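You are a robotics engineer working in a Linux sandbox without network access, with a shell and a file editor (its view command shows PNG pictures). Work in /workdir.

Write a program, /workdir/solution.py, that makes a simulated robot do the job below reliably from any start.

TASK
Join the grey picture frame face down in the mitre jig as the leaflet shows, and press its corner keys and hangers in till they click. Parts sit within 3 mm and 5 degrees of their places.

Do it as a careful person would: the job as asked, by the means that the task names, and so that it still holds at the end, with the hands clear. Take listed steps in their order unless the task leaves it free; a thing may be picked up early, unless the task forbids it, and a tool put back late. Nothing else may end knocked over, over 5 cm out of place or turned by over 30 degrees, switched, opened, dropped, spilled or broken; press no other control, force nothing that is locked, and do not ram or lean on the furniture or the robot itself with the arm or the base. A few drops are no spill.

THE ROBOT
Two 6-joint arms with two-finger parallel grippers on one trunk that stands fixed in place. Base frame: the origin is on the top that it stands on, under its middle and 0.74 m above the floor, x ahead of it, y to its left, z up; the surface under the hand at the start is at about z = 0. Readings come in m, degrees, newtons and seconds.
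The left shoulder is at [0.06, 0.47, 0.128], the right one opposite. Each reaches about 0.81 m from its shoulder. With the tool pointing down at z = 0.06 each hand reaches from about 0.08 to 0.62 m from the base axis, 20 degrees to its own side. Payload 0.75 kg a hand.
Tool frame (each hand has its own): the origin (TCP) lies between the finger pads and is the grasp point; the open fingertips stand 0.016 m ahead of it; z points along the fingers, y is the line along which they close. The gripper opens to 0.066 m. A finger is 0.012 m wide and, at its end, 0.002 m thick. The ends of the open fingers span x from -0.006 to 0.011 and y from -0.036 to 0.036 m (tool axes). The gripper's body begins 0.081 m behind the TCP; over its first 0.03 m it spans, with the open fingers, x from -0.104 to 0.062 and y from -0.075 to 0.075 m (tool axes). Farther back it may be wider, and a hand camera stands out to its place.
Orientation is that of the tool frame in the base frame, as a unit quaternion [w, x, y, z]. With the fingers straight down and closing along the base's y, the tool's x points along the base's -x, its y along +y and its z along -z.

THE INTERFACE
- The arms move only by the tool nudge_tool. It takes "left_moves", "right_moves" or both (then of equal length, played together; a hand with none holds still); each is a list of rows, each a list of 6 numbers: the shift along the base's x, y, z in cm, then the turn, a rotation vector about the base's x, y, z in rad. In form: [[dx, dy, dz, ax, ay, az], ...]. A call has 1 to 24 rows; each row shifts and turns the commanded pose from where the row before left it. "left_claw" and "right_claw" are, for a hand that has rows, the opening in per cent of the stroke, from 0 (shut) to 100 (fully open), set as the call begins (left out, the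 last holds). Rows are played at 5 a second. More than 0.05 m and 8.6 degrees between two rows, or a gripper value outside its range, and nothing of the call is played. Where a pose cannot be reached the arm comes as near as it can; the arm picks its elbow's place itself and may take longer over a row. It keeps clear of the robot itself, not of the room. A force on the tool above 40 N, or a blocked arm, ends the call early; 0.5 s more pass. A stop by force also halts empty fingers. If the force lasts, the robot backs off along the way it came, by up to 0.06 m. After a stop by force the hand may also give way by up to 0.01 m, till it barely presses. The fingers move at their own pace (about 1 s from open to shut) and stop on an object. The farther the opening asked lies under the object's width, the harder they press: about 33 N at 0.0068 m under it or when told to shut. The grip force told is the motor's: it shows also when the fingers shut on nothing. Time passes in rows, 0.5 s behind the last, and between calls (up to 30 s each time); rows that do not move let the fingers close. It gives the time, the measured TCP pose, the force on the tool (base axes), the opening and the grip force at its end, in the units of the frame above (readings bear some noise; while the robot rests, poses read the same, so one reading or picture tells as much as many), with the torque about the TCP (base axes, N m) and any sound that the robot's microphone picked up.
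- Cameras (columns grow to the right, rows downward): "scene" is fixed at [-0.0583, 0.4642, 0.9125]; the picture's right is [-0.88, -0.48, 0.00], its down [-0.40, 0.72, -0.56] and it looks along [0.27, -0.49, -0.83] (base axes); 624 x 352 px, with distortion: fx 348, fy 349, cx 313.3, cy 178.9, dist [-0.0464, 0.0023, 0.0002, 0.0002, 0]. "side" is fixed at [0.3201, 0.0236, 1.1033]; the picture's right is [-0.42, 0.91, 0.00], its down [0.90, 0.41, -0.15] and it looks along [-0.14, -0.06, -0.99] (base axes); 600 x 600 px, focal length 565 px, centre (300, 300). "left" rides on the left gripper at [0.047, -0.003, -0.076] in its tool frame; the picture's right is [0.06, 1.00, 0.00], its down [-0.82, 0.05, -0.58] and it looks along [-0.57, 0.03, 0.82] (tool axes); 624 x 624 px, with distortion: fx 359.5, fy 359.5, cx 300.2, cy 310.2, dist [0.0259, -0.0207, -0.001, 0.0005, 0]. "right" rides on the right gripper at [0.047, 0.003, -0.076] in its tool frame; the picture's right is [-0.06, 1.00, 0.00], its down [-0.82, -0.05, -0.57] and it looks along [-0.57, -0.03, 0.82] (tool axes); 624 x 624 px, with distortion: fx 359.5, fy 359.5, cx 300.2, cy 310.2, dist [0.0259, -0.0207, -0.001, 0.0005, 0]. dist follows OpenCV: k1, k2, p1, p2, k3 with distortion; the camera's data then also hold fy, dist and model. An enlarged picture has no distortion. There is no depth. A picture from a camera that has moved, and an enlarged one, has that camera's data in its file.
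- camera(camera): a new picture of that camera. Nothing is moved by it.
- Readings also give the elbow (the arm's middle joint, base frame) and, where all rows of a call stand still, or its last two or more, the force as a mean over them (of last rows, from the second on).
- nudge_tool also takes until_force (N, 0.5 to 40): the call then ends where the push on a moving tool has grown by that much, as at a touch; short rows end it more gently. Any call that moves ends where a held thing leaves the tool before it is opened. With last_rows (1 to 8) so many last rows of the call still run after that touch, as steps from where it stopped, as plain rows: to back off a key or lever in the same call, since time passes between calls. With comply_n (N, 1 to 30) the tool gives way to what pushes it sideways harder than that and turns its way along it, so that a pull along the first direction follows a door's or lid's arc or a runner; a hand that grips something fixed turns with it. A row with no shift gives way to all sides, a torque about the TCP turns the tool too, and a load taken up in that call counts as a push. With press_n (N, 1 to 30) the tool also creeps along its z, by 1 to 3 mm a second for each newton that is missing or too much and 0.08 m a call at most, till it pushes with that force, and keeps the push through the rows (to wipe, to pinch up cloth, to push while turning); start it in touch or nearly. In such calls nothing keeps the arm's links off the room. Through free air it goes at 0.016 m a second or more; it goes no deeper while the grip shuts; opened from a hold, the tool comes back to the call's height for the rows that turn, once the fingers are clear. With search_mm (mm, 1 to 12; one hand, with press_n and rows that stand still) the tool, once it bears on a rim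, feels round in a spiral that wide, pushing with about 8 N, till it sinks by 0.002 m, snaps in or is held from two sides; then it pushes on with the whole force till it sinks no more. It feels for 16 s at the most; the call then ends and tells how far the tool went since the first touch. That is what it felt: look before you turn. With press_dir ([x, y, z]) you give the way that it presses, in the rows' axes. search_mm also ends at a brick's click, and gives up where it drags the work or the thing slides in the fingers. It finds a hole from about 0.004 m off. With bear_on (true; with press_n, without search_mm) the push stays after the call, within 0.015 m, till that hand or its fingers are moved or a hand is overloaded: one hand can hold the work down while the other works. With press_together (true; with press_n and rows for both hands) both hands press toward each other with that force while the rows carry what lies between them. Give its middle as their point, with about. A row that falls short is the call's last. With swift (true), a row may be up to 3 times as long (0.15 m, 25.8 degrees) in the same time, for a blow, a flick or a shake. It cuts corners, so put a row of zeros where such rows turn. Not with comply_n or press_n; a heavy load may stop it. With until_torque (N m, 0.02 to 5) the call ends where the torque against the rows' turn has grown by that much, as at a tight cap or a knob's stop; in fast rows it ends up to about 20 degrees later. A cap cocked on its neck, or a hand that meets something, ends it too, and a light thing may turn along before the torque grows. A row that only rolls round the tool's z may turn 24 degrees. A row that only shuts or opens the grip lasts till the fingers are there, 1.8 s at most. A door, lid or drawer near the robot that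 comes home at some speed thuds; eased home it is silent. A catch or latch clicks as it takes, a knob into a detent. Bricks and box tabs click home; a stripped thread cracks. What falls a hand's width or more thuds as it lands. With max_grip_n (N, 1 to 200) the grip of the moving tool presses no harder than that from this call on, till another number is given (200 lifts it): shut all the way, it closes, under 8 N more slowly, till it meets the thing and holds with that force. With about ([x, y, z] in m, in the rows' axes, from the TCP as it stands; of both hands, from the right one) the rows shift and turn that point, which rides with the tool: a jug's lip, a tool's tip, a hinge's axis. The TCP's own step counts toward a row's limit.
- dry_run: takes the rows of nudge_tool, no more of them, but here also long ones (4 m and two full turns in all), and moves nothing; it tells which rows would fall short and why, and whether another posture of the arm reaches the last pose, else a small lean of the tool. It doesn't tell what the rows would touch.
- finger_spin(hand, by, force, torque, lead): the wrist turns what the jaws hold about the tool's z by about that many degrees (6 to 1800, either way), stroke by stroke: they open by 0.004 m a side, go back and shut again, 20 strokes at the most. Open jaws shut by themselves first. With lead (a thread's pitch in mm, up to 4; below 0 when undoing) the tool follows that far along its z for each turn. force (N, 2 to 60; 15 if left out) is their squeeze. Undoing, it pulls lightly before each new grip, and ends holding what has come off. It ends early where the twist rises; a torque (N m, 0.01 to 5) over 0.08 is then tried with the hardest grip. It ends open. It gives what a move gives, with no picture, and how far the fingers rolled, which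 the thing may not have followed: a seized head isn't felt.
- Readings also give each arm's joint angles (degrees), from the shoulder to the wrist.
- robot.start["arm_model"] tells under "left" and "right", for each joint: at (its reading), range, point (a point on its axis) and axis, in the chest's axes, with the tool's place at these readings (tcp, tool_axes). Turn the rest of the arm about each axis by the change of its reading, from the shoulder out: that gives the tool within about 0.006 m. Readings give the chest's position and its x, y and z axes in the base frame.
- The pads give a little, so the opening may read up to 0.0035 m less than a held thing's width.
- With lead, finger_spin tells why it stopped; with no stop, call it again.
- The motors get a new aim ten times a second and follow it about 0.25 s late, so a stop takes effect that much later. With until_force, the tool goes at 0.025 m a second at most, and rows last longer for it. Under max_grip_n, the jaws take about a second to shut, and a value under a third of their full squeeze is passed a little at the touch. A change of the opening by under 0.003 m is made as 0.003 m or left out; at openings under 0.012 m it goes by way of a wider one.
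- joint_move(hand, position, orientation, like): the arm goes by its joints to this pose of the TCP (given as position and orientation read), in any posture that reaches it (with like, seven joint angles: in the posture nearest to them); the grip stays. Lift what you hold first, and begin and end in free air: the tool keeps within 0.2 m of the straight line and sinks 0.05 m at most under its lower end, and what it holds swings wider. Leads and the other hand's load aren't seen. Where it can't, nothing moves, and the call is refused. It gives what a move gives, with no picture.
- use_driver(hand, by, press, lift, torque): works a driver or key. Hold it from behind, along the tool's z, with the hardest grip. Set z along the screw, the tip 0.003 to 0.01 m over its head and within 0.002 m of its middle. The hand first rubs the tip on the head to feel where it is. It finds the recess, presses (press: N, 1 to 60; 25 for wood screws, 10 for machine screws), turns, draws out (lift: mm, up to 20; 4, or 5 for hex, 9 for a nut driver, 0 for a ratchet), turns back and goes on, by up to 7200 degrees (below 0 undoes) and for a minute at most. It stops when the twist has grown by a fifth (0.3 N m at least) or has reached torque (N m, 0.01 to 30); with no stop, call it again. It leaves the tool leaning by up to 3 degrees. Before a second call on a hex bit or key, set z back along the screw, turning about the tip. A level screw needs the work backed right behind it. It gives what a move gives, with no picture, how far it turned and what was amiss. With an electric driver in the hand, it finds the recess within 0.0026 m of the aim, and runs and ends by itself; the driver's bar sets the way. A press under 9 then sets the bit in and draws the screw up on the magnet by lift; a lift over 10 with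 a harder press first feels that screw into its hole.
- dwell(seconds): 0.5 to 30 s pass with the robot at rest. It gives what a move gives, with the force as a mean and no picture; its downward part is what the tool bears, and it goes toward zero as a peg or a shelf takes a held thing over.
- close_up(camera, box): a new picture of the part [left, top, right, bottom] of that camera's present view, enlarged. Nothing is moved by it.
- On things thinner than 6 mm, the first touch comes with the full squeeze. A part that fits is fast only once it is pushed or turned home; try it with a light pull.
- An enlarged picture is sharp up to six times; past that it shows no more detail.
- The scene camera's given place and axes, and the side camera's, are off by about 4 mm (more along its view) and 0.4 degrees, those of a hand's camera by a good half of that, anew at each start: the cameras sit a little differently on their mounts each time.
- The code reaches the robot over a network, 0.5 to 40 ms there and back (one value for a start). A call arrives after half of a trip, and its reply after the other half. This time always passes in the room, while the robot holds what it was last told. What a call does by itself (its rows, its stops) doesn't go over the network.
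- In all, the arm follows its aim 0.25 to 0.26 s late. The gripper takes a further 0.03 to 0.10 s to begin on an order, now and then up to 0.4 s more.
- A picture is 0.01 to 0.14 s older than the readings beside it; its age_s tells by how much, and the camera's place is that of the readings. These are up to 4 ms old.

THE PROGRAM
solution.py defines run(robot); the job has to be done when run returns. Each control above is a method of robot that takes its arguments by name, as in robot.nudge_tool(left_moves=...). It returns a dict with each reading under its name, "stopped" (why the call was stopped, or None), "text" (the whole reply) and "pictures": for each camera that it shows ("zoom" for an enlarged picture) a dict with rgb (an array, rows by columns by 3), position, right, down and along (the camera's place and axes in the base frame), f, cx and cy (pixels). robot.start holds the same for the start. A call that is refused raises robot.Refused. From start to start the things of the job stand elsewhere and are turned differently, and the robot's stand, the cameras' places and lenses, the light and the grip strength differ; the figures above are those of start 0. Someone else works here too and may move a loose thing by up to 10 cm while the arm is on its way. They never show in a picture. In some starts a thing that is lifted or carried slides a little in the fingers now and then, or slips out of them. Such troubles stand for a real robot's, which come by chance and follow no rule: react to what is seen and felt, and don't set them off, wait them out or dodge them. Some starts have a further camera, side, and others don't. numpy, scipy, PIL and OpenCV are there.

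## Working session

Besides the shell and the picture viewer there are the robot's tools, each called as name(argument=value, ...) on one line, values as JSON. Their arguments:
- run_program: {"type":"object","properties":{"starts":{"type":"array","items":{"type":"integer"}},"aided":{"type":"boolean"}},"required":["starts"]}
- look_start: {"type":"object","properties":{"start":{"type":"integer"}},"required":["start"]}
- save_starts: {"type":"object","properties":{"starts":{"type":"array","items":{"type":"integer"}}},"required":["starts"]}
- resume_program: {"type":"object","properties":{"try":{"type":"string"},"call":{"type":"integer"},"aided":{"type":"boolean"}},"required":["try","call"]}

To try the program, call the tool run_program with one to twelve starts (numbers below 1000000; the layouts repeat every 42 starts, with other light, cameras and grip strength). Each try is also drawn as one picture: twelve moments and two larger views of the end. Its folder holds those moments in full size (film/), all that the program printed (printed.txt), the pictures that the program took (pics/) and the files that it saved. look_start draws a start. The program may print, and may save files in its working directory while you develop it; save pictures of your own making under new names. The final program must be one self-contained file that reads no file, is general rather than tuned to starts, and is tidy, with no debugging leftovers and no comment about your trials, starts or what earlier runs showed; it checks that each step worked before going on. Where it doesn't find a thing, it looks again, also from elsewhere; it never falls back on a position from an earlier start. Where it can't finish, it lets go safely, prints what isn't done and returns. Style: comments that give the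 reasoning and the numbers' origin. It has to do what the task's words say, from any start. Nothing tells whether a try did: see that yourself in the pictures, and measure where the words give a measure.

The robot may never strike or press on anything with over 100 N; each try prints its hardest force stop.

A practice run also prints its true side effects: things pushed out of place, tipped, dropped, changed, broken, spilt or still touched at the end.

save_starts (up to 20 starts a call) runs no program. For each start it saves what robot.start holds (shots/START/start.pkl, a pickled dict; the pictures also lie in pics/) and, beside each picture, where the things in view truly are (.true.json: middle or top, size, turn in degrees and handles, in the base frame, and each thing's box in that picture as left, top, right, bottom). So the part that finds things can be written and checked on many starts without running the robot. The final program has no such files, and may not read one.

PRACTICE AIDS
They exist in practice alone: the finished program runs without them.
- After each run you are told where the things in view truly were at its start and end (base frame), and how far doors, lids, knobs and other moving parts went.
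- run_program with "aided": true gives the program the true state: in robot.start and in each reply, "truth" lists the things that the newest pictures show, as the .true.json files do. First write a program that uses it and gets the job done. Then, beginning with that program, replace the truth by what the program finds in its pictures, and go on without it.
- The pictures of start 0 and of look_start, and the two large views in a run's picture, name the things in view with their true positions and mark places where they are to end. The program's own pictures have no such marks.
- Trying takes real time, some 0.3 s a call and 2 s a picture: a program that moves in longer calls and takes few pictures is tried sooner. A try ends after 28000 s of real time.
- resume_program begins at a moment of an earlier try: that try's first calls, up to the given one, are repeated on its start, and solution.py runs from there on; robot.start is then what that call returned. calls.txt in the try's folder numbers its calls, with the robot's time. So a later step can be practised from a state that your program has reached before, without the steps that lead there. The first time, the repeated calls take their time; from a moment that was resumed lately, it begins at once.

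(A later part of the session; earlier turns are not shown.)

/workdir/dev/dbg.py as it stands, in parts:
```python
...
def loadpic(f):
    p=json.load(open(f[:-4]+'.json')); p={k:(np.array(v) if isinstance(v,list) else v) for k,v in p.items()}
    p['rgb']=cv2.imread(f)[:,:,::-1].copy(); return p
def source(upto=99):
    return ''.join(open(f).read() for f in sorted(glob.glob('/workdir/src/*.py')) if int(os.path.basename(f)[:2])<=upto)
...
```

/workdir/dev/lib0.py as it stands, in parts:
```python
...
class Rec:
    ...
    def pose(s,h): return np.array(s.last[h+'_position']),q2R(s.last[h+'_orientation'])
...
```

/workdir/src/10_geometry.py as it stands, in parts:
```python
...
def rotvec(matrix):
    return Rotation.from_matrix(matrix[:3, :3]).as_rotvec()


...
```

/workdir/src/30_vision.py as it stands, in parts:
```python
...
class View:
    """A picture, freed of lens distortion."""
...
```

```bash
cd /workdir; cat dev/tab.py dev/tune.py dev/mont.py dev/t_kin3.py; ls shots/0; cat shots/0/pics/*side*.true.json | head -c 3500; ls runs/008_start9/my | head -100
```

```text
import json,glob,pickle,sys,os
def truth(s):
    T=[]
    for f in sorted(glob.glob(f'/workdir/shots/{s}/pics/*.true.json')):
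        for t in json.load(open(f))['things']:
            if not any(u['name']==t['name'] and u['centre']==t['centre'] for u in T): T.append(t)
    return sorted(T,key=lambda t:t['name'])
if __name__=='__main__':
  for s in map(int,sys.argv[1:]):
    st=pickle.load(open(f'/workdir/shots/{s}/start.pkl','rb'))
    print('==',s,list(st['pictures']),st['left_position'],st['right_position'], st['chest position'], st['arm_model']['left']['point'][1], 'scene',st['pictures']['scene']['position'])
    for t in truth(s): print('   %-24s'%t['name'],t['centre'],t['size'],t['yaw'],t['tilt'])
import numpy as np
def tune(P,score,steps,rounds=3):
    best=score(P); print('start',best)
    for r in range(rounds):
        for k,h in steps.items():
            h=h*(0.6**r)
            xs=np.array([-2,-1,0,1,2])*h; ys=[score({**P,k:P[k]+x}) for x in xs]
            a,b,c=np.polyfit(xs,ys,2); x=np.clip(-b/2/a,-2*h,2*h) if a<0 else xs[np.argmax(ys)]
            P[k]=round(float(P[k]+x),2)
        print(r,round(score(P),4),P,flush=True)
    return P
import sys,cv2,numpy as np,os
out=sys.argv[1]; n=int(sys.argv[2]); fs=sys.argv[3:]
sc=float(os.environ.get('SC',1))
ims=[]
for f in fs:
    im=cv2.imread(f)
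    if sc!=1: im=cv2.resize(im,None,fx=sc,fy=sc,interpolation=cv2.INTER_AREA if sc<1 else cv2.INTER_CUBIC)
    g=float(os.environ.get('GAIN',1))
    if g!=1: im=np.clip(im*g,0,255).astype(np.uint8)
    cv2.putText(im,os.path.basename(f)[:-4],(5,18),0,0.55,(0,255,255),1); ims.append(im)
H=max(i.shape[0] for i in ims);W=max(i.shape[1] for i in ims)
ims=[cv2.copyMakeBorder(i,0,H-i.shape[0],0,W-i.shape[1],0) for i in ims]
while len(ims)%n: ims.append(ims[0]*0)
cv2.imwrite(out,np.vstack([np.hstack(ims[i:i+n]) for i in range(0,len(ims),n)]))
from dbg import *
exec(source(40)); np.set_printoptions(precision=2,suppress=True,linewidth=190)
import pickle
U=np.r_[[1e3]*3,[1/DEG]*3]
out=pickle.load(open('kin.pkl','rb'))
def feats(ch,x,kind):
    q=x['q']; T,J=ch.jacobian(q); _,pts,ax=ch.forward(q); R=T[:3,:3]
    cols={}
    for i in range(6): cols['m%d'%i]=np.eye(6)[i]*(MM if i<3 else DEG)
    for i in range(5): cols['o%d'%(i+1)]=J[:,i]*DEG
    if 'b' in kind:
        A=adjoint(inv(T))
        for i in range(3): cols['b%d'%i]=A[:,i]*MM
    com=T[:3,3]-0.11*R[:,2]
    masses=[(0.6,(pts[1]+pts[2])/2,1),(0.5,pts[3],2),(0.8,com,5)]
    tau=np.array([sum(m*np.cross(c-pts[i],[0,0,-9.8])@ax[i] for m,c,k in masses if k>=i) for i in range(6)])
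    if 'g' in kind:
        for i in(1,2,3,4): cols['g%d'%(i+1)]=J[:,i]*DEG*tau[i]
    if 's' in kind:
        for i in(2,3,4): cols['s%d'%(i+1)]=J[:,i]*DEG*np.tanh(tau[i]/0.05)
    if 'l' in kind:
        for i in range(6): cols['l%d'%(i+1)]=J[:,i]*DEG*(q[i]-[1,.3,1.4,0,1.4,0][i])
    if 'h' in kind:
        for i in(5,): cols['hs%d'%(i+1)]=J[:,i]*DEG*np.sin(q[i]); cols['hc%d'%(i+1)]=J[:,i]*DEG*np.cos(q[i])
    if 'd' in kind:
        for i in range(6): cols['d%d'%(i+1)]=J[:,i]*DEG*np.tanh((q[i]-x['qprev'][i])/(0.3*DEG))
    if 'f' in kind:
        g=R.T@[0,0,-1]
        for i in(0,1,3,4):
            for j in(0,1): cols['f%d%d'%(i,j)]=np.eye(6)[i]*(MM if i<3 else DEG)*g[j]
    return cols,tau
for kind in __import__('sys').argv[1:]:
  print('=====',kind)
  for key in out:
    c,D=out[key]; ch=Chain.__new__(Chain); ch.__dict__.update(c)
    M=np.mean([inv(x['tool'])@x['cam'] for x in D],0); M[:3,:3]=rot(rotvec(M))
    D=[x for x in D if x['score']>0.45]
    A=[];b=[];W=[]
    for x in D:
        cols,tau=feats(ch,x,kind); A.append(np.array(list(cols.values())).T); b.append(difference(x['true']@inv(M),x['cam']@inv(M)))
        Ad=adjoint(M); W.append(np.linalg.inv(Ad@x['cov']@Ad.T+spread(.3*MM,.1*DEG)))
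    H=sum(a.T@w@a for a,w in zip(A,W))+np.eye(len(cols))/25; g=sum(a.T@w@y for a,w,y in zip(A,W,b))
    p=np.linalg.solve(H,g); res=np.array([y-a@p for a,y in zip(A,b)])
    print(key,'rms',np.sqrt((res**2).mean(0))*U,' '.join('%s %.1f'%kv for kv in zip(cols,p)) if 'v' in kind else '')
    if 'r' in kind and key==(0,'left'):
        for x,r in zip(D,res): print(x['n'],x['q']/DEG,feats(ch,x,kind)[1],r*U)
    if 'R' in kind and key in((2,'left'),):
        for x,r in zip(D,res):
            R=x['tool'][:3,:3]; print(x['n'],x['q']/DEG,'tool',r*U,'world',np.r_[R@r[:3],R@r[3:]]*U,'sd %.2f'%(np.sqrt(np.trace(x['cov'][3:,3:]))/DEG))
pics
start.pkl
{"time_s": 0.0, "things": [{"name": "plain long moulding", "centre": [0.298, 0.246, 0.016], "size": [0.24, 0.028, 0.02], "yaw": -4.0, "tilt": 0, "foot_top_z": [0.006, 0.026], "box": [378, 365, 442, 479]}, {"name": "plain short moulding", "centre": [0.306, 0.365, 0.016], "size": [0.18, 0.028, 0.02], "yaw": -4.0, "tilt": 0, "foot_top_z": [0.006, 0.026], "box": [443, 420, 493, 497]}, {"name": "drilled long moulding", "centre": [0.302, 0.306, 0.016], "size": [0.24, 0.028, 0.02], "yaw": -4.0, "tilt": 0, "foot_top_z": [0.006, 0.026], "box": [407, 407, 466, 496]}, {"name": "drilled short moulding", "centre": [0.293, 0.186, 0.016], "size": [0.18, 0.028, 0.02], "yaw": -4.0, "tilt": 0, "foot_top_z": [0.006, 0.026], "box": [357, 363, 407, 449]}, {"name": "corner key", "centre": [0.242, -0.395, 0.015], "size": [0.039, 0.039, 0.018], "yaw": 167.0, "tilt": 19, "foot_top_z": [-0.002, 0.033], "box": [111, 255, 138, 274]}, {"name": "corner key", "centre": [0.445, -0.232, 0.009], "size": [0.039, 0.039, 0.018], "yaw": -101.0, "tilt": 19, "foot_top_z": [-0.008, 0.027], "box": [147, 376, 168, 403]}, {"name": "corner key", "centre": [0.3, -0.234, 0.017], "size":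 [0.039, 0.039, 0.018], "yaw": 79.0, "tilt": 0, "foot_top_z": [0.008, 0.026], "box": [171, 307, 191, 334]}, {"name": "corner key", "centre": [0.407, -0.399, 0.012], "size": [0.039, 0.039, 0.018], "yaw": 143.0, "tilt": 18, "foot_top_z": [-0.003, 0.028], "box": [71, 329, 97, 349]}, {"name": "bridge hanger", "centre": [0.109, -0.221, 0.005], "size": [0.042, 0.01, 0.017], "yaw": -110.0, "tilt": 90, "foot_top_z": [0.0, 0.01], "box": [225, 227, 245, 247]}, {"name": "bridge hanger", "centre": [0.324, -0.394, 0.011], "size": [0.042, 0.01, 0.017], "yaw": 27.0, "tilt": 90, "foot_top_z": [0.006, 0.016], "box": [102, 288, 112, 310]}, {"name": "mitre jig", "centre": [0.29, -0.03, 0.014], "size": [0.29, 0.23, 0.027], "yaw": -90.0, "tilt": 0, "foot_top_z": [0.0, 0.027], "box": [190, 276, 376, 444]}, {"name": "lantern plinth", "centre": [0.577, -0.508, 0.012], "size": [0.14, 0.14, 0.024], "yaw": -77.0, "tilt": 0, "foot_top_z": [0.0, 0.024], "box": [0, 358, 33, 437]}, {"name": "fittings board", "centre": [0.31, -0.31, 0.009], "size": [0.2, 0.23, 0.017], "yaw": -90.0, "tilt": 0, "foot_top_z": [0.0, 0.017], "box": [81, 238, 221, 385]}, {"name": "joining leaflet", "centre": [0.585, -0.044, 0.133], "size": [0.42, 0.193, 0.265], "yaw": -90.0, "tilt": 0, "foot_top_z": [0.0, 0.265], "box": [32, 406, 334, 600]}, {"name": "moulding board", "centre": [0.3, 0.276, 0.003], "size": [0.25, 0.27, 0.006], "yaw": -94.0, "tilt": 0, "foot_top_z": [0.0, 0.006], "box": [336, 338, 507, 530]}]}0000_left.json
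0000_left.png
0000_right.json
0000_right.png
0000_scene.json
0000_scene.png
0000_side.json
0000_side.png
0006_right.json
0006_right.png
0007_zoom.json
0007_zoom.png
0009_right.json
0009_right.png
0010_zoom.json
0010_zoom.png
0012_right.json
0012_right.png
0013_zoom.json
0013_zoom.png
0015_right.json
0015_right.png
0016_zoom.json
0016_zoom.png
0018_right.json
0018_right.png
0019_zoom.json
0019_zoom.png
0021_right.json
0021_right.png
0022_zoom.json
0022_zoom.png
0024_right.json
0024_right.png
0025_zoom.json
0025_zoom.png
0027_right.json
0027_right.png
0028_zoom.json
0028_zoom.png
0034_left.json
0034_left.png
0035_zoom.json
0035_zoom.png
0037_left.json
0037_left.png
0038_zoom.json
0038_zoom.png
0040_left.json
0040_left.png
0041_zoom.json
0041_zoom.png
0043_left.json
0043_left.png
0044_zoom.json
0044_zoom.png
0046_left.json
0046_left.png
0047_zoom.json
0047_zoom.png
0049_left.json
0049_left.png
0050_zoom.json
0050_zoom.png
0052_left.json
0052_left.png
0053_zoom.json
0053_zoom.png
0055_left.json
0055_left.png
0056_zoom.json
0056_zoom.png
0061_zoom.json
0061_zoom.png
0062_zoom.json
0062_zoom.png
0064_zoom.json
0064_zoom.png
0065_zoom.json
0065_zoom.png
0066_zoom.json
0066_zoom.png
0069_zoom.json
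0069_zoom.png
0070_zoom.json
0070_zoom.png
0072_zoom.json
0072_zoom.png
0073_zoom.json
0073_zoom.png
0074_zoom.json
0074_zoom.png
0077_zoom.json
0077_zoom.png
0078_zoom.json
0078_zoom.png
0080_zoom.json
0080_zoom.png
0081_zoom.json
0081_zoom.png
```

View /workdir/start0/pics/000_side.png

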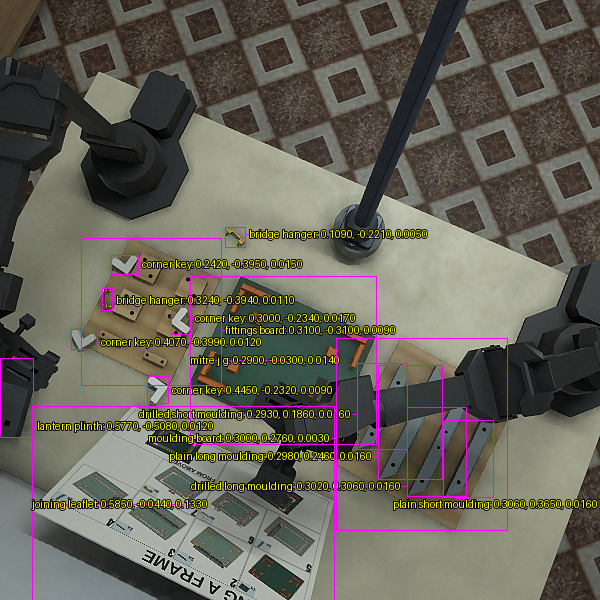

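```bash
cd /workdir; d=runs/008_start9/my; GAIN=1.6 SC=0.75 python3 dev/mont.py dev/m.png 4 $d/0006_right.png $d/0012_right.png $d/0018_right.png $d/0027_right.png $d/0007_zoom.png $d/0013_zoom.png $d/0019_zoom.png $d/0028_zoom.png; GAIN=1.6 SC=0.6 python3 dev/mont.py dev/m2.png 5 $d/006[1-9]_zoom.png $d/007*_zoom.png $d/008*_zoom.png; python3 - <<'E'
import json
for l in open('/workdir/runs/008_start9/log.jsonl'):
    d=json.loads(l); print(d['n'],d['name'],{k:v for k,v in d['kw'].items() if 'moves' not in k},d['r'].get('left_opening'),d['r'].get('right_opening'))
E
```

```text
0 start {} 0.066 0.066
1 nudge_tool {} 0.066 0.066
2 nudge_tool {} 0.066 0.066
3 nudge_tool {} 0.066 0.066
4 nudge_tool {} 0.066 0.066
5 nudge_tool {'right_claw': 100} 0.066 0.066
6 camera {'camera': 'right'} None None
7 close_up {'camera': 'right', 'box': [150, 150, 450, 450]} None None
8 nudge_tool {'right_claw': 80} 0.066 0.053
9 camera {'camera': 'right'} None None
10 close_up {'camera': 'right', 'box': [150, 150, 450, 450]} None None
11 nudge_tool {'right_claw': 60} 0.066 0.04
12 camera {'camera': 'right'} None None
13 close_up {'camera': 'right', 'box': [150, 150, 450, 450]} None None
14 nudge_tool {'right_claw': 45} 0.066 0.0299
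15 camera {'camera': 'right'} None None
16 close_up {'camera': 'right', 'box': [150, 150, 450, 450]} None None
17 nudge_tool {'right_claw': 30} 0.066 0.02
18 camera {'camera': 'right'} None None
19 close_up {'camera': 'right', 'box': [150, 150, 450, 450]} None None
20 nudge_tool {'right_claw': 18} 0.066 0.0121
21 camera {'camera': 'right'} None None
22 close_up {'camera': 'right', 'box': [150, 150, 450, 450]} None None
23 nudge_tool {'right_claw': 8} 0.066 0.0059
24 camera {'camera': 'right'} None None
25 close_up {'camera': 'right', 'box': [150, 150, 450, 450]} None None
26 nudge_tool {'right_claw': 0} 0.066 0.0
27 camera {'camera': 'right'} None None
28 close_up {'camera': 'right', 'box': [150, 150, 450, 450]} None None
29 nudge_tool {'right_claw': 100} 0.066 0.066
30 nudge_tool {} 0.066 0.066
31 nudge_tool {} 0.066 0.066
32 nudge_tool {} 0.066 0.066
33 nudge_tool {'left_claw': 100} 0.066 0.066
34 camera {'camera': 'left'} None None
35 close_up {'camera': 'left', 'box': [150, 150, 450, 450]} None None
36 nudge_tool {'left_claw': 80} 0.053 0.066
37 camera {'camera': 'left'} None None
38 close_up {'camera': 'left', 'box': [150, 150, 450, 450]} None None
39 nudge_tool {'left_claw': 60} 0.04 0.066
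40 camera {'camera': 'left'} None None
41 close_up {'camera': 'left', 'box': [150, 150, 450, 450]} None None
42 nudge_tool {'left_claw': 45} 0.0299 0.066
43 camera {'camera': 'left'} None None
44 close_up {'camera': 'left', 'box': [150, 150, 450, 450]} None None
45 nudge_tool {'left_claw': 30} 0.02 0.066
46 camera {'camera': 'left'} None None
47 close_up {'camera': 'left', 'box': [150, 150, 450, 450]} None None
48 nudge_tool {'left_claw': 18} 0.0121 0.066
49 camera {'camera': 'left'} None None
50 close_up {'camera': 'left', 'box': [150, 150, 450, 450]} None None
51 nudge_tool {'left_claw': 8} 0.0059 0.066
52 camera {'camera': 'left'} None None
53 close_up {'camera': 'left', 'box': [150, 150, 450, 450]} None None
54 nudge_tool {'left_claw': 0} 0.0 0.066
55 camera {'camera': 'left'} None None
56 close_up {'camera': 'left', 'box': [150, 150, 450, 450]} None None
57 nudge_tool {'left_claw': 100} 0.066 0.066
58 nudge_tool {} 0.066 0.066
59 nudge_tool {} 0.066 0.066
60 nudge_tool {'right_claw': 100} 0.066 0.066
61 close_up {'camera': 'side', 'box': [264, 271, 354, 361]} None None
62 close_up {'camera': 'scene', 'box': [253, 112, 343, 202]} None None
63 nudge_tool {'right_claw': 18} 0.066 0.0123
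64 close_up {'camera': 'side', 'box': [264, 271, 354, 361]} None None
65 close_up {'camera': 'scene', 'box': [253, 112, 343, 202]} None None
66 close_up {'camera': 'side', 'box': [253, 229, 453, 429]} None None
67 nudge_tool {} 0.066 0.0123
68 nudge_tool {'right_claw': 100} 0.066 0.066
69 close_up {'camera': 'side', 'box': [266, 269, 356, 359]} None None
70 close_up {'camera': 'scene', 'box': [255, 113, 345, 203]} None None
71 nudge_tool {'right_claw': 18} 0.066 0.0117
72 close_up {'camera': 'side', 'box': [266, 269, 356, 359]} None None
73 close_up {'camera': 'scene', 'box': [255, 113, 345, 203]} None None
74 close_up {'camera': 'side', 'box': [256, 221, 456, 421]} None None
75 nudge_tool {} 0.066 0.0117
76 nudge_tool {'right_claw': 100} 0.066 0.066
77 close_up {'camera': 'side', 'box': [264, 271, 354, 361]} None None
78 close_up {'camera': 'scene', 'box': [253, 112, 343, 202]} None None
79 nudge_tool {'right_claw': 18} 0.066 0.0123
80 close_up {'camera': 'side', 'box': [264, 271, 354, 361]} None None
81 close_up {'camera': 'scene', 'box': [253, 112, 343, 202]} None None
82 close_up {'camera': 'side', 'box': [253, 229, 453, 429]} None None
```

View /workdir/dev/m.png

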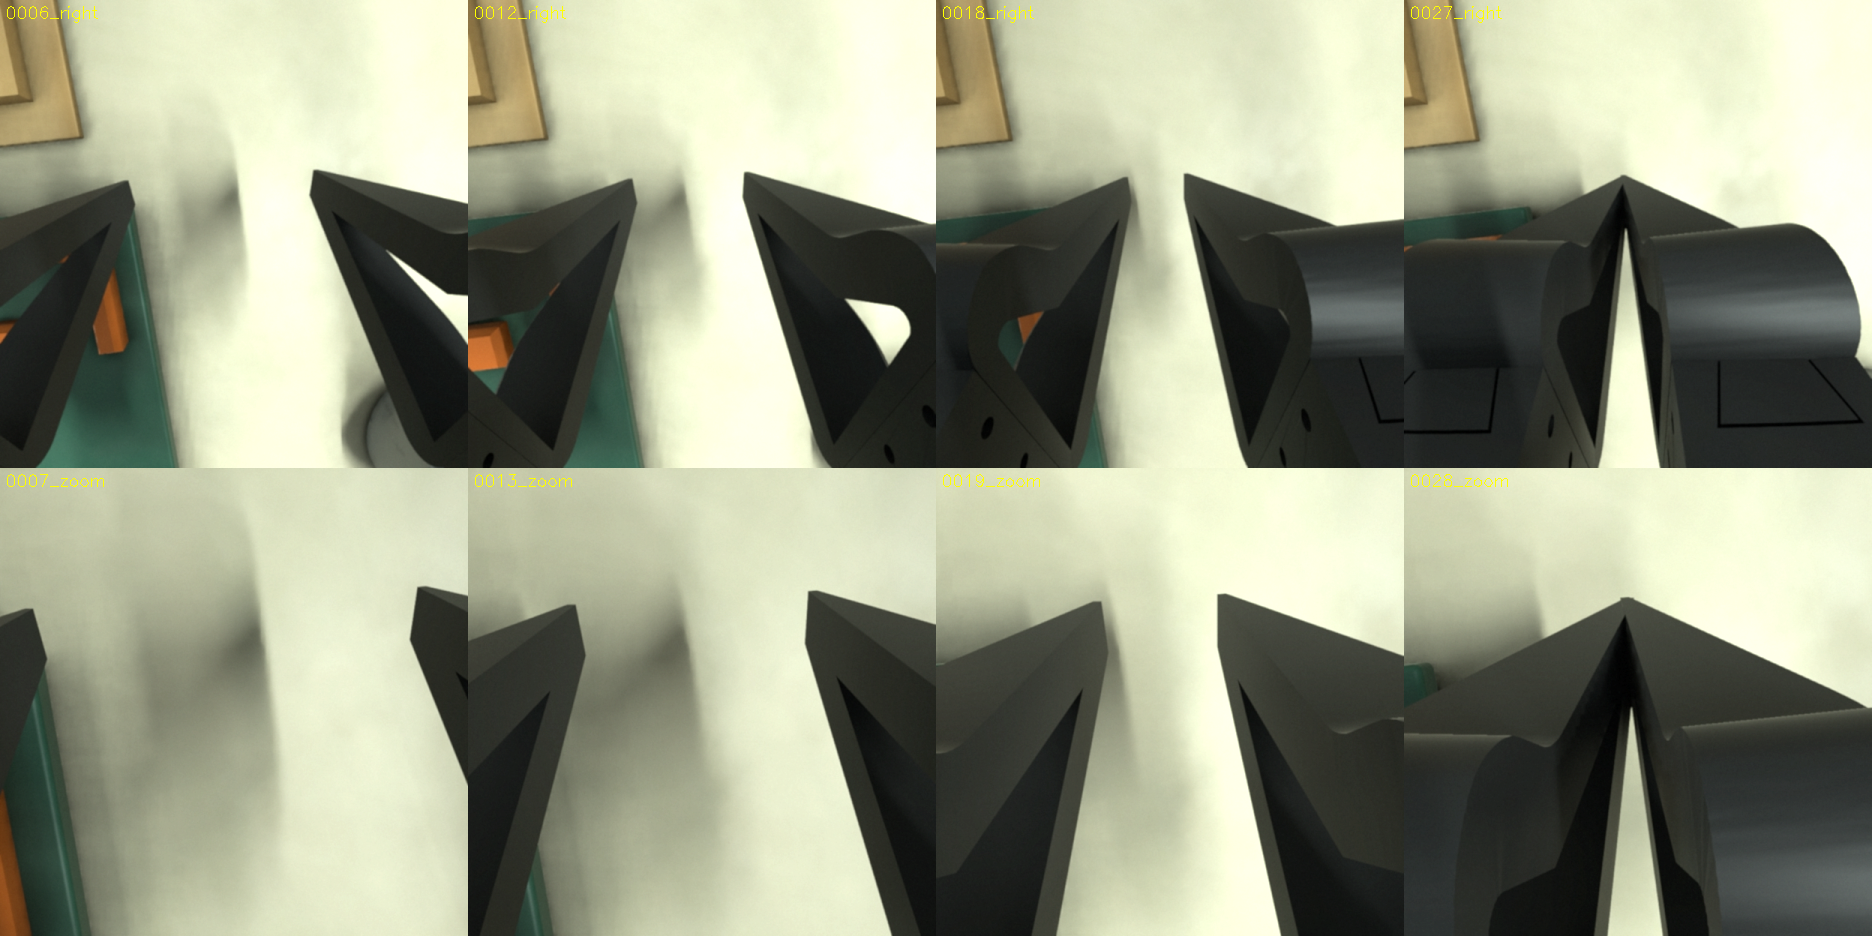

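View /workdir/dev/m2.png

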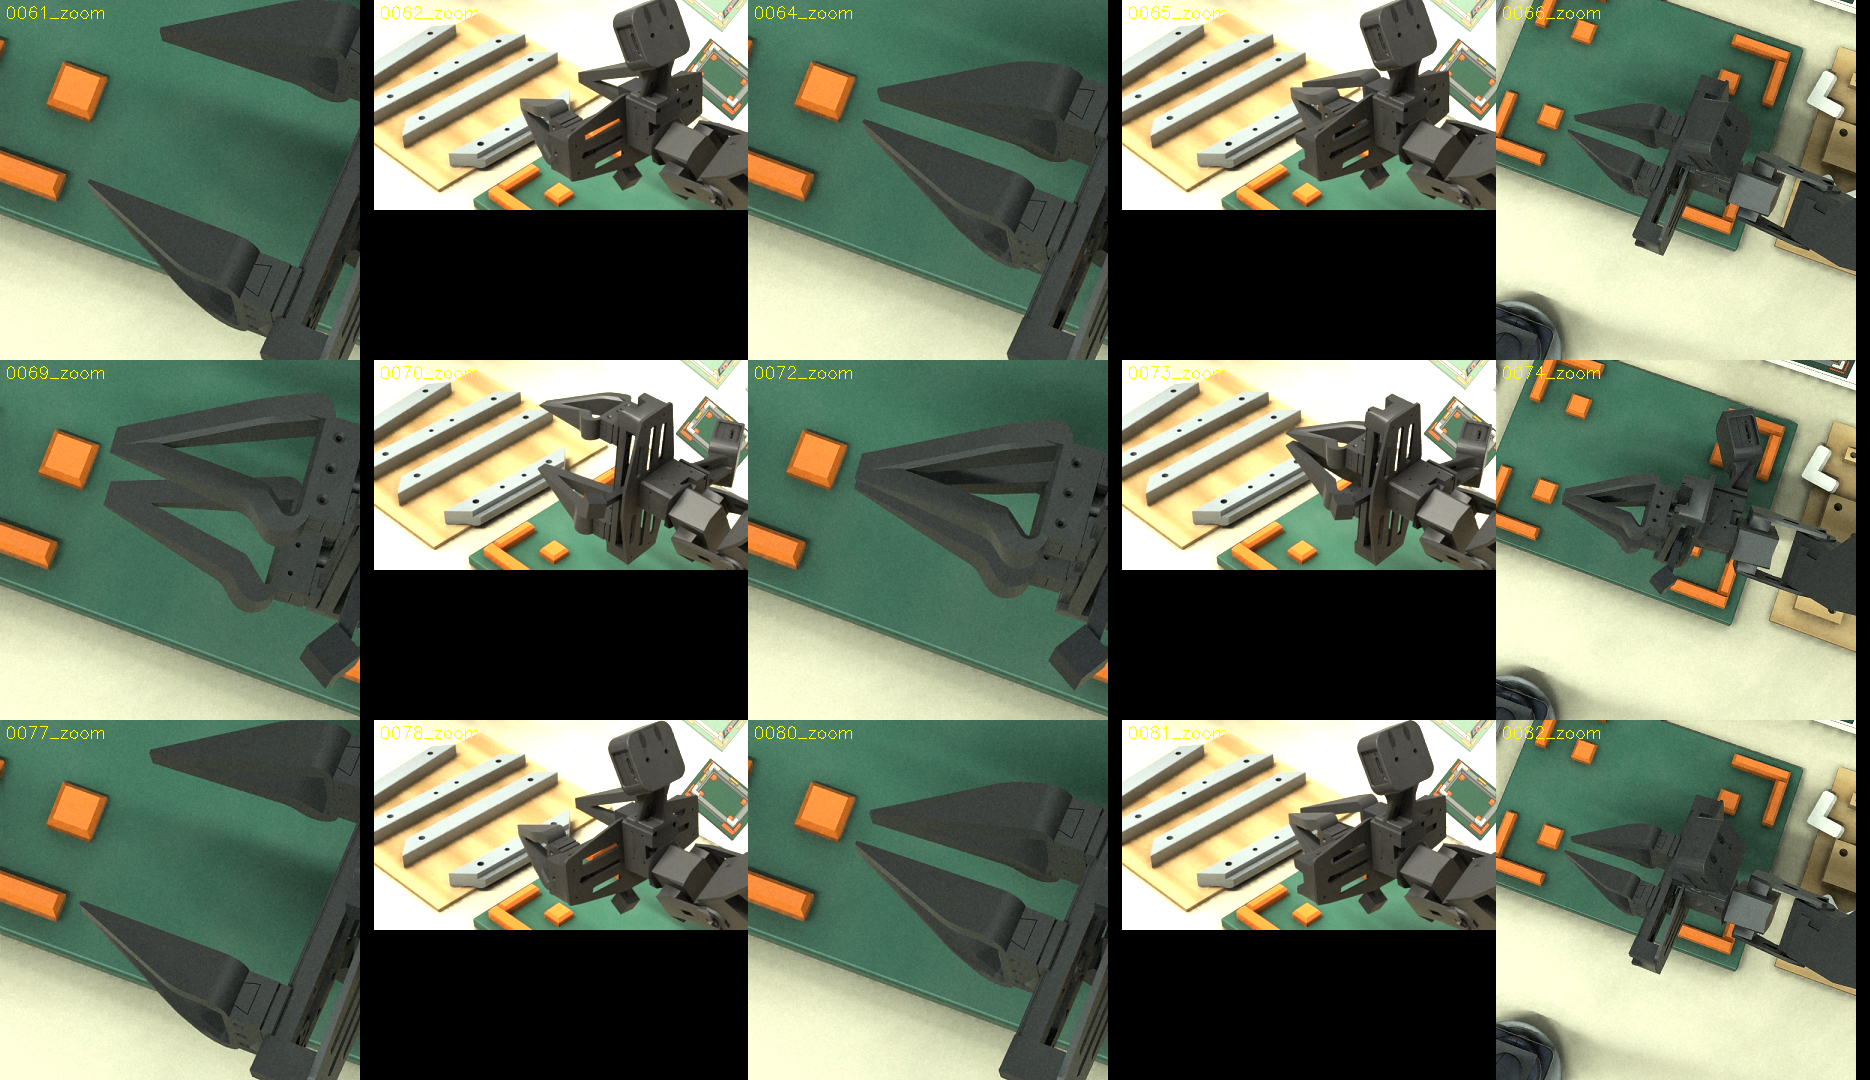

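```bash
cd /workdir/dev; cat > t_fin.py <<'E'
from dbg import *
exec(source(40)); np.set_printoptions(precision=2,suppress=True,linewidth=190)
d='/workdir/runs/008_start9/'
L={}
last=None
for l in open(d+'log.jsonl'):
    x=json.loads(l)
    if 'left_position' in x['r']: last=x['r']
    L[x['n']]=last
def tool(r,h):
    q=r[h+'_orientation']; return pose(r[h+'_position'],Rotation.from_quat([*q[1:],q[0]]).as_matrix())
if __name__=='__main__':
  for h,ns in(('right',range(7,26,3)),('left',range(35,54,3))):
    for n in ns:
        v=View(loadpic(d+'my/%04d_zoom.png'%n)); M=inv(tool(L[n],h))@v.pose
        g=cv2.GaussianBlur(v.rgb.astype('f4').mean(2),(0,0),1)
        m=(g<85).astype('u1'); m=cv2.morphologyEx(m,cv2.MORPH_OPEN,np.ones((3,3)))
        cs,_=cv2.findContours(m,cv2.RETR_EXTERNAL,cv2.CHAIN_APPROX_NONE)
        print(h,n,L[n][h+'_opening'],v.f,v.centre,M[:3,3]/MM,rotvec(M))
        for c in cs:
            if cv2.contourArea(c)>2000: print('   ',cv2.approxPolyDP(c,1.5,True)[:,0].tolist())
E
python3 t_fin.py
```

```text
right 7 0.066 750.6 [312.  332.1] [ 47.08   3.37 -77.75] [-0.47 -0.5   1.58]
    [[0, 196], [0, 623], [151, 623], [150, 619], [154, 616], [154, 610], [157, 609], [158, 604], [162, 601], [156, 594], [161, 590], [164, 578], [164, 559], [159, 545], [159, 525], [151, 494], [151, 484], [155, 478], [153, 474], [155, 469], [153, 459], [156, 446], [153, 444], [151, 432], [146, 426], [146, 406], [135, 389], [138, 373], [136, 366], [133, 364], [133, 356], [127, 346], [128, 342], [125, 337], [126, 324], [118, 306], [118, 299], [108, 282], [100, 282], [94, 274], [87, 270], [82, 260], [72, 258], [64, 253], [43, 187], [31, 187]]
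    [[336, 186], [329, 186], [322, 190], [288, 225], [277, 229], [271, 234], [267, 234], [254, 249], [237, 251], [235, 246], [230, 248], [224, 246], [221, 248], [220, 246], [206, 245], [205, 241], [202, 240], [195, 241], [189, 252], [189, 276], [192, 291], [191, 315], [196, 340], [193, 349], [194, 363], [199, 364], [204, 369], [204, 373], [207, 374], [205, 379], [218, 377], [224, 369], [234, 366], [236, 362], [243, 359], [242, 355], [247, 355], [249, 352], [253, 353], [257, 348], [262, 349], [264, 345], [280, 338], [283, 333], [289, 331], [291, 326], [296, 325], [295, 322], [300, 317], [314, 316], [317, 313], [326, 315], [336, 313], [346, 304], [351, 283], [351, 240], [347, 227], [343, 197]]
    [[560, 158], [556, 160], [547, 231], [623, 419], [623, 170], [570, 158]]
right 10 0.053 750.6 [312.  332.1] [ 47.08   3.22 -78.04] [-0.47 -0.5   1.58]
    [[307, 198], [298, 200], [289, 211], [271, 224], [263, 234], [250, 241], [247, 245], [238, 248], [236, 253], [226, 261], [212, 266], [210, 271], [203, 267], [199, 257], [174, 256], [172, 259], [164, 259], [162, 261], [160, 279], [161, 298], [157, 319], [164, 345], [163, 368], [170, 380], [166, 381], [166, 385], [169, 383], [172, 387], [167, 394], [157, 399], [157, 402], [154, 403], [155, 406], [151, 410], [152, 419], [155, 419], [160, 425], [176, 420], [175, 415], [177, 412], [180, 412], [177, 404], [181, 403], [181, 398], [172, 394], [175, 392], [173, 383], [179, 381], [191, 366], [206, 365], [216, 357], [221, 348], [227, 347], [229, 343], [233, 343], [235, 338], [241, 335], [242, 331], [251, 330], [253, 326], [258, 327], [261, 322], [267, 320], [273, 322], [277, 313], [278, 317], [281, 318], [285, 313], [285, 309], [291, 307], [293, 303], [310, 299], [320, 276], [320, 232], [312, 203]]
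    [[93, 185], [80, 185], [31, 201], [12, 203], [0, 200], [0, 623], [142, 623], [140, 618], [142, 608], [141, 589], [144, 585], [141, 582], [144, 578], [144, 571], [146, 569], [152, 570], [152, 567], [146, 561], [148, 556], [148, 549], [146, 547], [148, 529], [145, 526], [140, 526], [141, 520], [135, 517], [133, 502], [137, 500], [135, 493], [141, 492], [144, 486], [145, 471], [143, 468], [143, 457], [145, 453], [140, 444], [143, 434], [140, 433], [138, 427], [145, 421], [146, 413], [134, 410], [133, 399], [129, 392], [131, 380], [126, 376], [125, 357], [121, 354], [122, 345], [118, 334], [119, 320], [111, 316], [105, 317], [102, 315], [106, 310], [98, 298], [109, 255], [109, 248]]
    [[509, 161], [505, 163], [498, 232], [623, 589], [623, 188], [518, 161]]
right 13 0.04 750.6 [312.  332.1] [ 46.55   3.25 -77.98] [-0.47 -0.5   1.57]
    [[277, 190], [274, 190], [252, 208], [247, 209], [238, 220], [223, 231], [221, 229], [214, 231], [204, 240], [176, 242], [174, 240], [168, 241], [164, 237], [165, 233], [156, 236], [142, 181], [129, 182], [86, 199], [67, 203], [64, 198], [42, 197], [30, 191], [14, 192], [0, 189], [0, 623], [152, 623], [152, 619], [148, 618], [151, 613], [156, 612], [153, 606], [157, 596], [159, 576], [155, 560], [154, 536], [150, 524], [146, 497], [152, 483], [155, 462], [162, 459], [163, 450], [177, 448], [177, 446], [172, 444], [180, 442], [180, 438], [189, 424], [197, 417], [198, 410], [204, 406], [202, 397], [206, 394], [206, 388], [213, 384], [220, 385], [220, 383], [216, 382], [222, 376], [225, 377], [228, 370], [229, 373], [233, 373], [233, 368], [237, 368], [239, 364], [254, 359], [256, 356], [260, 357], [268, 352], [280, 351], [283, 345], [294, 342], [294, 338], [297, 336], [296, 331], [299, 327], [299, 285], [295, 245], [287, 207], [281, 193]]
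    [[455, 164], [453, 171], [450, 236], [565, 623], [623, 623], [623, 208], [468, 164]]
right 16 0.0299 750.6 [312.  332.1] [ 46.42   3.55 -77.92] [-0.47 -0.5   1.58]
    [[258, 207], [254, 205], [246, 207], [208, 243], [198, 249], [195, 248], [192, 239], [181, 180], [169, 180], [99, 207], [92, 207], [87, 203], [79, 203], [65, 211], [57, 212], [46, 211], [45, 208], [31, 207], [0, 210], [0, 623], [134, 623], [129, 609], [129, 576], [124, 572], [129, 567], [126, 563], [126, 556], [154, 428], [160, 413], [162, 395], [167, 389], [170, 379], [177, 380], [176, 377], [193, 366], [194, 362], [207, 357], [207, 355], [201, 354], [214, 337], [228, 330], [234, 324], [240, 323], [243, 319], [259, 315], [265, 316], [270, 311], [273, 300], [274, 273], [268, 233], [262, 212]]
    [[415, 167], [413, 238], [512, 623], [623, 623], [623, 228], [430, 167]]
right 19 0.02 750.6 [312.  332.1] [ 46.74   3.36 -78.16] [-0.47 -0.5   1.57]
    [[220, 178], [205, 179], [129, 211], [107, 208], [97, 211], [68, 212], [39, 218], [33, 215], [17, 218], [9, 214], [4, 214], [0, 217], [0, 623], [160, 623], [215, 331], [218, 325], [223, 323], [232, 324], [233, 319], [238, 320], [243, 317], [247, 306], [248, 286], [243, 243], [236, 218], [232, 210], [225, 204]]
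    [[376, 169], [376, 241], [460, 623], [623, 623], [623, 250], [386, 168]]
right 22 0.0121 750.6 [312.  332.1] [ 46.77   3.22 -78.26] [-0.47 -0.5   1.58]
    [[249, 176], [238, 177], [149, 215], [137, 203], [123, 204], [116, 209], [89, 214], [79, 213], [51, 219], [35, 219], [31, 215], [20, 218], [0, 215], [0, 623], [200, 622], [258, 247], [251, 179]]
    [[346, 170], [344, 172], [346, 241], [418, 622], [623, 623], [623, 272], [362, 172]]
right 25 0.0059 750.6 [312.  332.1] [ 46.72   3.32 -78.17] [-0.47 -0.5   1.58]
    [[272, 175], [261, 176], [169, 217], [166, 217], [157, 208], [147, 206], [106, 218], [77, 219], [51, 225], [35, 225], [30, 222], [0, 224], [0, 623], [229, 623], [280, 245], [274, 177]]
    [[321, 172], [325, 251], [388, 623], [623, 623], [623, 290], [332, 171]]
left 35 0.066 750.6 [312.  332.1] [ 46.8   -2.85 -75.27] [-0.49 -0.46  1.46]
    [[292, 273], [288, 279], [288, 285], [284, 294], [279, 332], [280, 358], [285, 361], [283, 362], [285, 370], [290, 368], [297, 375], [306, 376], [302, 378], [302, 382], [307, 382], [308, 380], [311, 382], [309, 384], [311, 390], [308, 393], [316, 401], [313, 403], [314, 409], [312, 412], [314, 418], [320, 422], [320, 426], [324, 429], [323, 431], [321, 429], [318, 431], [320, 436], [324, 435], [326, 438], [323, 440], [323, 443], [332, 443], [335, 446], [340, 446], [342, 449], [346, 447], [352, 453], [363, 457], [367, 464], [376, 467], [380, 475], [384, 475], [387, 478], [396, 479], [397, 477], [398, 481], [400, 481], [403, 477], [409, 482], [414, 479], [420, 479], [424, 473], [430, 470], [430, 463], [428, 462], [431, 461], [434, 450], [421, 450], [419, 448], [418, 433], [415, 431], [416, 427], [413, 426], [413, 420], [417, 419], [419, 412], [417, 412], [416, 416], [414, 416], [414, 409], [417, 401], [416, 377], [420,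 345], [420, 316], [416, 313], [413, 317], [413, 325], [409, 328], [409, 333], [404, 336], [404, 339], [396, 348], [394, 363], [389, 365], [390, 369], [380, 375], [377, 380], [369, 379], [367, 377], [368, 372], [362, 369], [362, 364], [354, 355], [349, 345], [342, 340], [338, 330], [334, 328], [334, 323], [330, 322], [328, 317], [322, 312], [321, 303], [315, 299], [314, 294], [307, 287], [304, 279], [298, 274]]
    [[568, 184], [550, 250], [586, 355], [589, 369], [579, 370], [573, 375], [574, 384], [571, 387], [563, 388], [563, 391], [568, 395], [565, 400], [565, 408], [559, 409], [563, 417], [559, 426], [565, 427], [570, 432], [564, 432], [559, 439], [559, 442], [562, 444], [561, 449], [564, 452], [558, 452], [558, 454], [563, 456], [557, 462], [550, 460], [548, 456], [545, 456], [538, 449], [536, 449], [535, 455], [534, 451], [528, 448], [536, 446], [534, 439], [529, 443], [526, 441], [526, 437], [530, 436], [531, 432], [527, 430], [525, 435], [519, 436], [515, 429], [511, 428], [514, 426], [511, 422], [505, 424], [497, 431], [497, 434], [500, 435], [505, 427], [508, 429], [508, 432], [500, 440], [494, 437], [492, 443], [487, 442], [485, 447], [489, 450], [485, 454], [481, 454], [481, 456], [533, 460], [551, 463], [552, 465], [565, 463], [577, 466], [576, 469], [579, 470], [580, 475], [578, 477], [572, 475], [572, 481], [577, 481], [577, 485], [580, 487], [576, 488], [575, 484], [571, 484], [574, 492], [568, 492], [566, 495], [561, 494], [561, 496], [566, 498], [567, 503], [564, 510], [560, 512], [562, 516], [559, 520], [561, 523], [559, 527], [563, 529], [561, 533], [564, 534], [566, 540], [564, 542], [565, 546], [558, 549], [559, 554], [565, 553], [564, 564], [566, 565], [564, 567], [560, 565], [564, 576], [560, 577], [559, 580], [553, 580], [553, 582], [563, 589], [563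, 593], [568, 593], [566, 596], [568, 603], [564, 605], [562, 613], [565, 616], [563, 619], [560, 619], [560, 623], [623, 623], [623, 197], [581, 184]]
    [[69, 155], [59, 154], [0, 167], [0, 418], [79, 224]]
    [[532, 61], [532, 65], [535, 68], [553, 77], [558, 82], [565, 83], [567, 86], [579, 86], [581, 84], [594, 86], [595, 83], [596, 86], [601, 86], [602, 84], [611, 86], [618, 84], [623, 86], [623, 48], [552, 43]]
left 38 0.053 750.6 [312.  332.1] [ 47.22  -3.23 -75.14] [-0.49 -0.46  1.46]
    [[322, 270], [315, 285], [314, 298], [310, 308], [310, 325], [304, 363], [305, 392], [303, 393], [308, 417], [314, 423], [313, 427], [316, 432], [315, 443], [317, 446], [321, 446], [327, 454], [330, 452], [340, 455], [345, 453], [346, 456], [355, 457], [359, 465], [364, 464], [366, 466], [367, 473], [369, 474], [368, 479], [372, 479], [376, 485], [383, 484], [386, 486], [389, 484], [396, 487], [397, 482], [400, 487], [404, 485], [408, 489], [413, 487], [413, 493], [421, 495], [431, 507], [429, 510], [440, 514], [441, 518], [444, 516], [449, 517], [452, 512], [459, 512], [458, 507], [453, 502], [455, 500], [459, 504], [462, 490], [458, 488], [463, 481], [469, 480], [466, 467], [475, 459], [524, 463], [526, 466], [538, 464], [567, 467], [568, 469], [563, 473], [560, 472], [561, 476], [558, 481], [555, 478], [551, 480], [561, 490], [565, 509], [558, 508], [557, 511], [549, 513], [548, 509], [552, 508], [552, 504], [549, 504], [542, 513], [537, 514], [537, 518], [541, 519], [542, 522], [546, 524], [551, 523], [554, 532], [551, 537], [552, 547], [549, 552], [545, 552], [545, 559], [548, 556], [550, 559], [553, 558], [555, 560], [552, 562], [553, 565], [551, 567], [553, 571], [542, 577], [542, 585], [547, 590], [545, 593], [546, 597], [550, 598], [554, 594], [554, 599], [561, 602],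 [559, 604], [550, 604], [552, 612], [556, 615], [549, 622], [542, 620], [535, 623], [623, 623], [623, 211], [532, 181], [520, 181], [505, 249], [548, 395], [550, 408], [546, 412], [551, 412], [553, 415], [551, 420], [545, 418], [547, 422], [546, 428], [554, 428], [554, 425], [556, 425], [554, 437], [551, 440], [548, 438], [551, 433], [540, 437], [536, 431], [541, 414], [536, 411], [538, 404], [530, 405], [535, 399], [528, 400], [526, 406], [524, 399], [522, 399], [520, 402], [517, 402], [519, 406], [515, 410], [513, 409], [514, 406], [511, 405], [513, 399], [505, 399], [504, 409], [506, 412], [496, 422], [495, 432], [488, 434], [485, 441], [479, 441], [479, 448], [482, 450], [479, 452], [474, 448], [467, 447], [465, 451], [458, 443], [459, 430], [455, 430], [458, 427], [458, 418], [454, 413], [456, 409], [453, 405], [456, 404], [457, 399], [454, 398], [455, 393], [450, 389], [452, 381], [449, 379], [452, 377], [452, 373], [449, 371], [448, 358], [436, 351], [431, 344], [433, 339], [427, 338], [426, 347], [423, 348], [427, 279], [424, 279], [423, 299], [414, 307], [415, 311], [413, 313], [409, 312], [409, 319], [405, 320], [407, 315], [404, 315], [402, 317], [404, 321], [400, 324], [400, 328], [395, 334], [390, 333], [388, 336], [380, 336], [372, 325], [366, 325], [368, 320], [364, 320], [358, 314], [358, 310], [352, 305], [342, 287], [338, 285], [329, 271]]
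    [[119, 158], [104, 158], [0, 184], [0, 584], [126, 228]]
    [[535, 61], [536, 69], [571, 91], [588, 89], [592, 91], [596, 89], [616, 92], [623, 91], [623, 49], [555, 45]]
left 41 0.04 750.6 [312.  332.1] [ 47.43  -3.11 -75.24] [-0.49 -0.46  1.46]
    [[473, 178], [471, 180], [459, 247], [479, 329], [477, 339], [480, 339], [482, 343], [480, 344], [475, 341], [472, 344], [470, 342], [468, 334], [471, 330], [466, 331], [464, 338], [456, 335], [449, 339], [446, 337], [441, 339], [441, 330], [437, 326], [438, 321], [433, 320], [434, 314], [431, 314], [430, 322], [428, 322], [428, 287], [432, 252], [426, 258], [426, 273], [419, 275], [408, 286], [405, 297], [399, 306], [396, 299], [389, 301], [383, 297], [383, 294], [380, 295], [363, 271], [356, 266], [349, 269], [342, 291], [338, 327], [335, 335], [332, 373], [328, 389], [326, 431], [323, 439], [325, 455], [330, 463], [337, 463], [348, 469], [353, 467], [355, 471], [358, 470], [359, 473], [356, 474], [356, 478], [362, 480], [365, 476], [368, 479], [366, 484], [370, 486], [369, 489], [374, 485], [377, 488], [377, 494], [380, 493], [382, 488], [383, 491], [389, 490], [390, 494], [395, 493], [393, 489], [397, 488], [403, 497], [406, 495], [409, 497], [411, 506], [419, 502], [421, 504], [420, 509], [430, 513], [427, 521], [432, 520], [434, 526], [440, 524], [441, 527], [446, 526], [449, 531], [457, 529], [461, 536], [456, 538], [460, 546], [465, 547], [466, 553], [476, 556], [479, 554], [480, 558], [485, 558], [485, 555], [488, 554], [489, 559], [505, 556], [506, 553], [509, 556], [507, 561], [512, 559], [514, 555], [518, 556], [522, 553], [526, 556], [522, 558], [525, 562], [533, 564], [536, 562], [540, 575], [535, 578], [534, 572], [524, 574], [523, 579], [526, 581], [523, 588], [535, 587], [546, 599], [535, 612], [532, 610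], [533, 606], [528, 607], [528, 610], [537, 622], [623, 623], [623, 228], [587, 215], [585, 213], [586, 205], [583, 205], [582, 209], [577, 211], [575, 205], [568, 205], [567, 193], [558, 195], [553, 188], [551, 188], [549, 199], [544, 200], [482, 178]]
    [[169, 161], [157, 160], [0, 203], [0, 623], [55, 623], [174, 228]]
    [[536, 63], [536, 70], [563, 90], [574, 93], [576, 96], [588, 95], [593, 92], [604, 95], [623, 92], [623, 51], [557, 46]]
left 44 0.0299 750.6 [312.  332.1] [ 47.28  -3.17 -75.21] [-0.49 -0.46  1.46]
    [[435, 176], [423, 240], [425, 256], [419, 262], [415, 261], [403, 278], [401, 274], [397, 275], [389, 271], [386, 264], [381, 262], [372, 267], [369, 272], [360, 310], [350, 396], [346, 410], [343, 466], [346, 467], [349, 476], [357, 479], [352, 481], [352, 484], [355, 483], [356, 486], [361, 487], [360, 495], [368, 495], [371, 498], [369, 503], [371, 508], [377, 504], [386, 504], [390, 498], [397, 501], [402, 500], [404, 497], [406, 506], [408, 508], [414, 507], [417, 511], [415, 514], [420, 517], [420, 520], [424, 519], [425, 524], [429, 521], [437, 533], [447, 534], [451, 537], [448, 540], [452, 540], [453, 543], [445, 544], [445, 548], [452, 547], [455, 549], [458, 561], [463, 558], [472, 558], [473, 563], [477, 561], [480, 563], [479, 566], [472, 566], [472, 568], [476, 567], [478, 571], [483, 570], [487, 573], [484, 574], [486, 580], [483, 584], [479, 583], [479, 585], [494, 584], [493, 587], [490, 587], [492, 591], [488, 592], [488, 595], [493, 594], [499, 600], [499, 603], [496, 605], [488, 602], [485, 606], [481, 605], [481, 607], [493, 609], [494, 611], [490, 615], [493, 615], [495, 611], [501, 610], [502, 618], [496, 621], [496, 623], [623, 623], [623, 244], [599, 233], [602, 230], [597, 228], [599, 221], [595, 219], [598, 212], [588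, 214], [586, 208], [580, 205], [576, 209], [573, 208], [573, 201], [569, 196], [570, 192], [567, 190], [564, 193], [561, 192], [567, 181], [563, 181], [561, 185], [556, 180], [552, 180], [552, 186], [555, 187], [551, 191], [546, 189], [537, 192], [534, 189], [532, 198], [526, 199], [526, 204], [522, 205], [442, 175]]
    [[207, 163], [196, 162], [0, 221], [0, 623], [107, 623], [210, 230]]
    [[538, 64], [538, 70], [556, 86], [562, 87], [566, 95], [572, 94], [580, 99], [585, 99], [588, 96], [598, 98], [602, 95], [604, 97], [620, 97], [623, 99], [623, 51], [560, 46]]
left 47 0.02 750.6 [312.  332.1] [ 47.18  -3.01 -75.35] [-0.49 -0.46  1.46]
    [[398, 175], [389, 235], [393, 279], [385, 298], [371, 411], [366, 431], [366, 463], [368, 472], [373, 476], [372, 480], [376, 478], [377, 484], [383, 486], [390, 483], [393, 486], [411, 487], [422, 498], [429, 502], [433, 501], [456, 623], [623, 623], [623, 262], [568, 239], [568, 235], [564, 232], [557, 234], [555, 227], [552, 226], [556, 225], [556, 221], [552, 223], [550, 220], [541, 220], [528, 223], [447, 191], [442, 187], [409, 175]]
    [[245, 165], [233, 165], [0, 243], [0, 501], [3, 503], [0, 507], [0, 623], [158, 623], [246, 232]]
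    [[541, 66], [542, 72], [565, 85], [569, 90], [579, 91], [582, 94], [592, 91], [600, 91], [602, 93], [618, 91], [623, 93], [623, 52], [564, 47]]
left 50 0.0121 750.6 [312.  332.1] [ 47.27  -3.01 -75.31] [-0.49 -0.46  1.46]
    [[368, 173], [360, 240], [386, 413], [381, 446], [382, 478], [380, 485], [384, 485], [387, 490], [392, 489], [397, 494], [417, 623], [623, 623], [623, 279], [578, 258], [570, 240], [571, 232], [564, 227], [566, 225], [564, 219], [560, 221], [554, 217], [557, 213], [568, 212], [568, 209], [559, 211], [558, 208], [551, 208], [550, 211], [544, 214], [545, 207], [541, 206], [542, 209], [539, 210], [539, 214], [534, 219], [528, 219], [523, 224], [518, 224], [518, 226], [523, 228], [523, 233], [521, 234], [519, 231], [506, 228], [378, 173]]
    [[276, 167], [265, 166], [0, 262], [0, 490], [3, 491], [0, 495], [5, 496], [0, 497], [0, 623], [199, 623], [274, 238]]
    [[541, 65], [541, 71], [554, 83], [563, 86], [567, 92], [575, 94], [577, 98], [585, 98], [591, 94], [623, 95], [623, 52], [564, 47]]
left 53 0.0059 750.6 [312.  332.1] [ 47.14  -3.19 -75.06] [-0.49 -0.46  1.46]
    [[345, 172], [339, 243], [388, 623], [623, 623], [623, 288], [620, 291], [614, 287], [617, 283], [613, 283], [612, 279], [608, 278], [608, 275], [604, 275], [604, 272], [612, 265], [612, 263], [609, 266], [606, 265], [606, 259], [609, 256], [606, 259], [602, 256], [596, 257], [596, 252], [592, 249], [585, 253], [583, 251], [585, 247], [580, 248], [583, 239], [579, 242], [573, 235], [573, 232], [586, 233], [586, 231], [577, 230], [576, 227], [571, 226], [568, 218], [570, 217], [573, 220], [573, 207], [565, 203], [560, 207], [558, 199], [550, 200], [544, 209], [538, 202], [538, 199], [535, 199], [536, 206], [530, 206], [532, 211], [529, 212], [529, 219], [526, 222], [523, 220], [520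, 228], [518, 225], [515, 225], [514, 233], [505, 232], [502, 237], [356, 172]]
    [[299, 168], [288, 167], [0, 279], [0, 623], [230, 623], [296, 238]]
    [[541, 65], [541, 71], [544, 76], [553, 81], [567, 96], [571, 96], [573, 100], [588, 100], [590, 98], [604, 100], [605, 98], [615, 99], [617, 97], [623, 100], [623, 52], [564, 47]]
```

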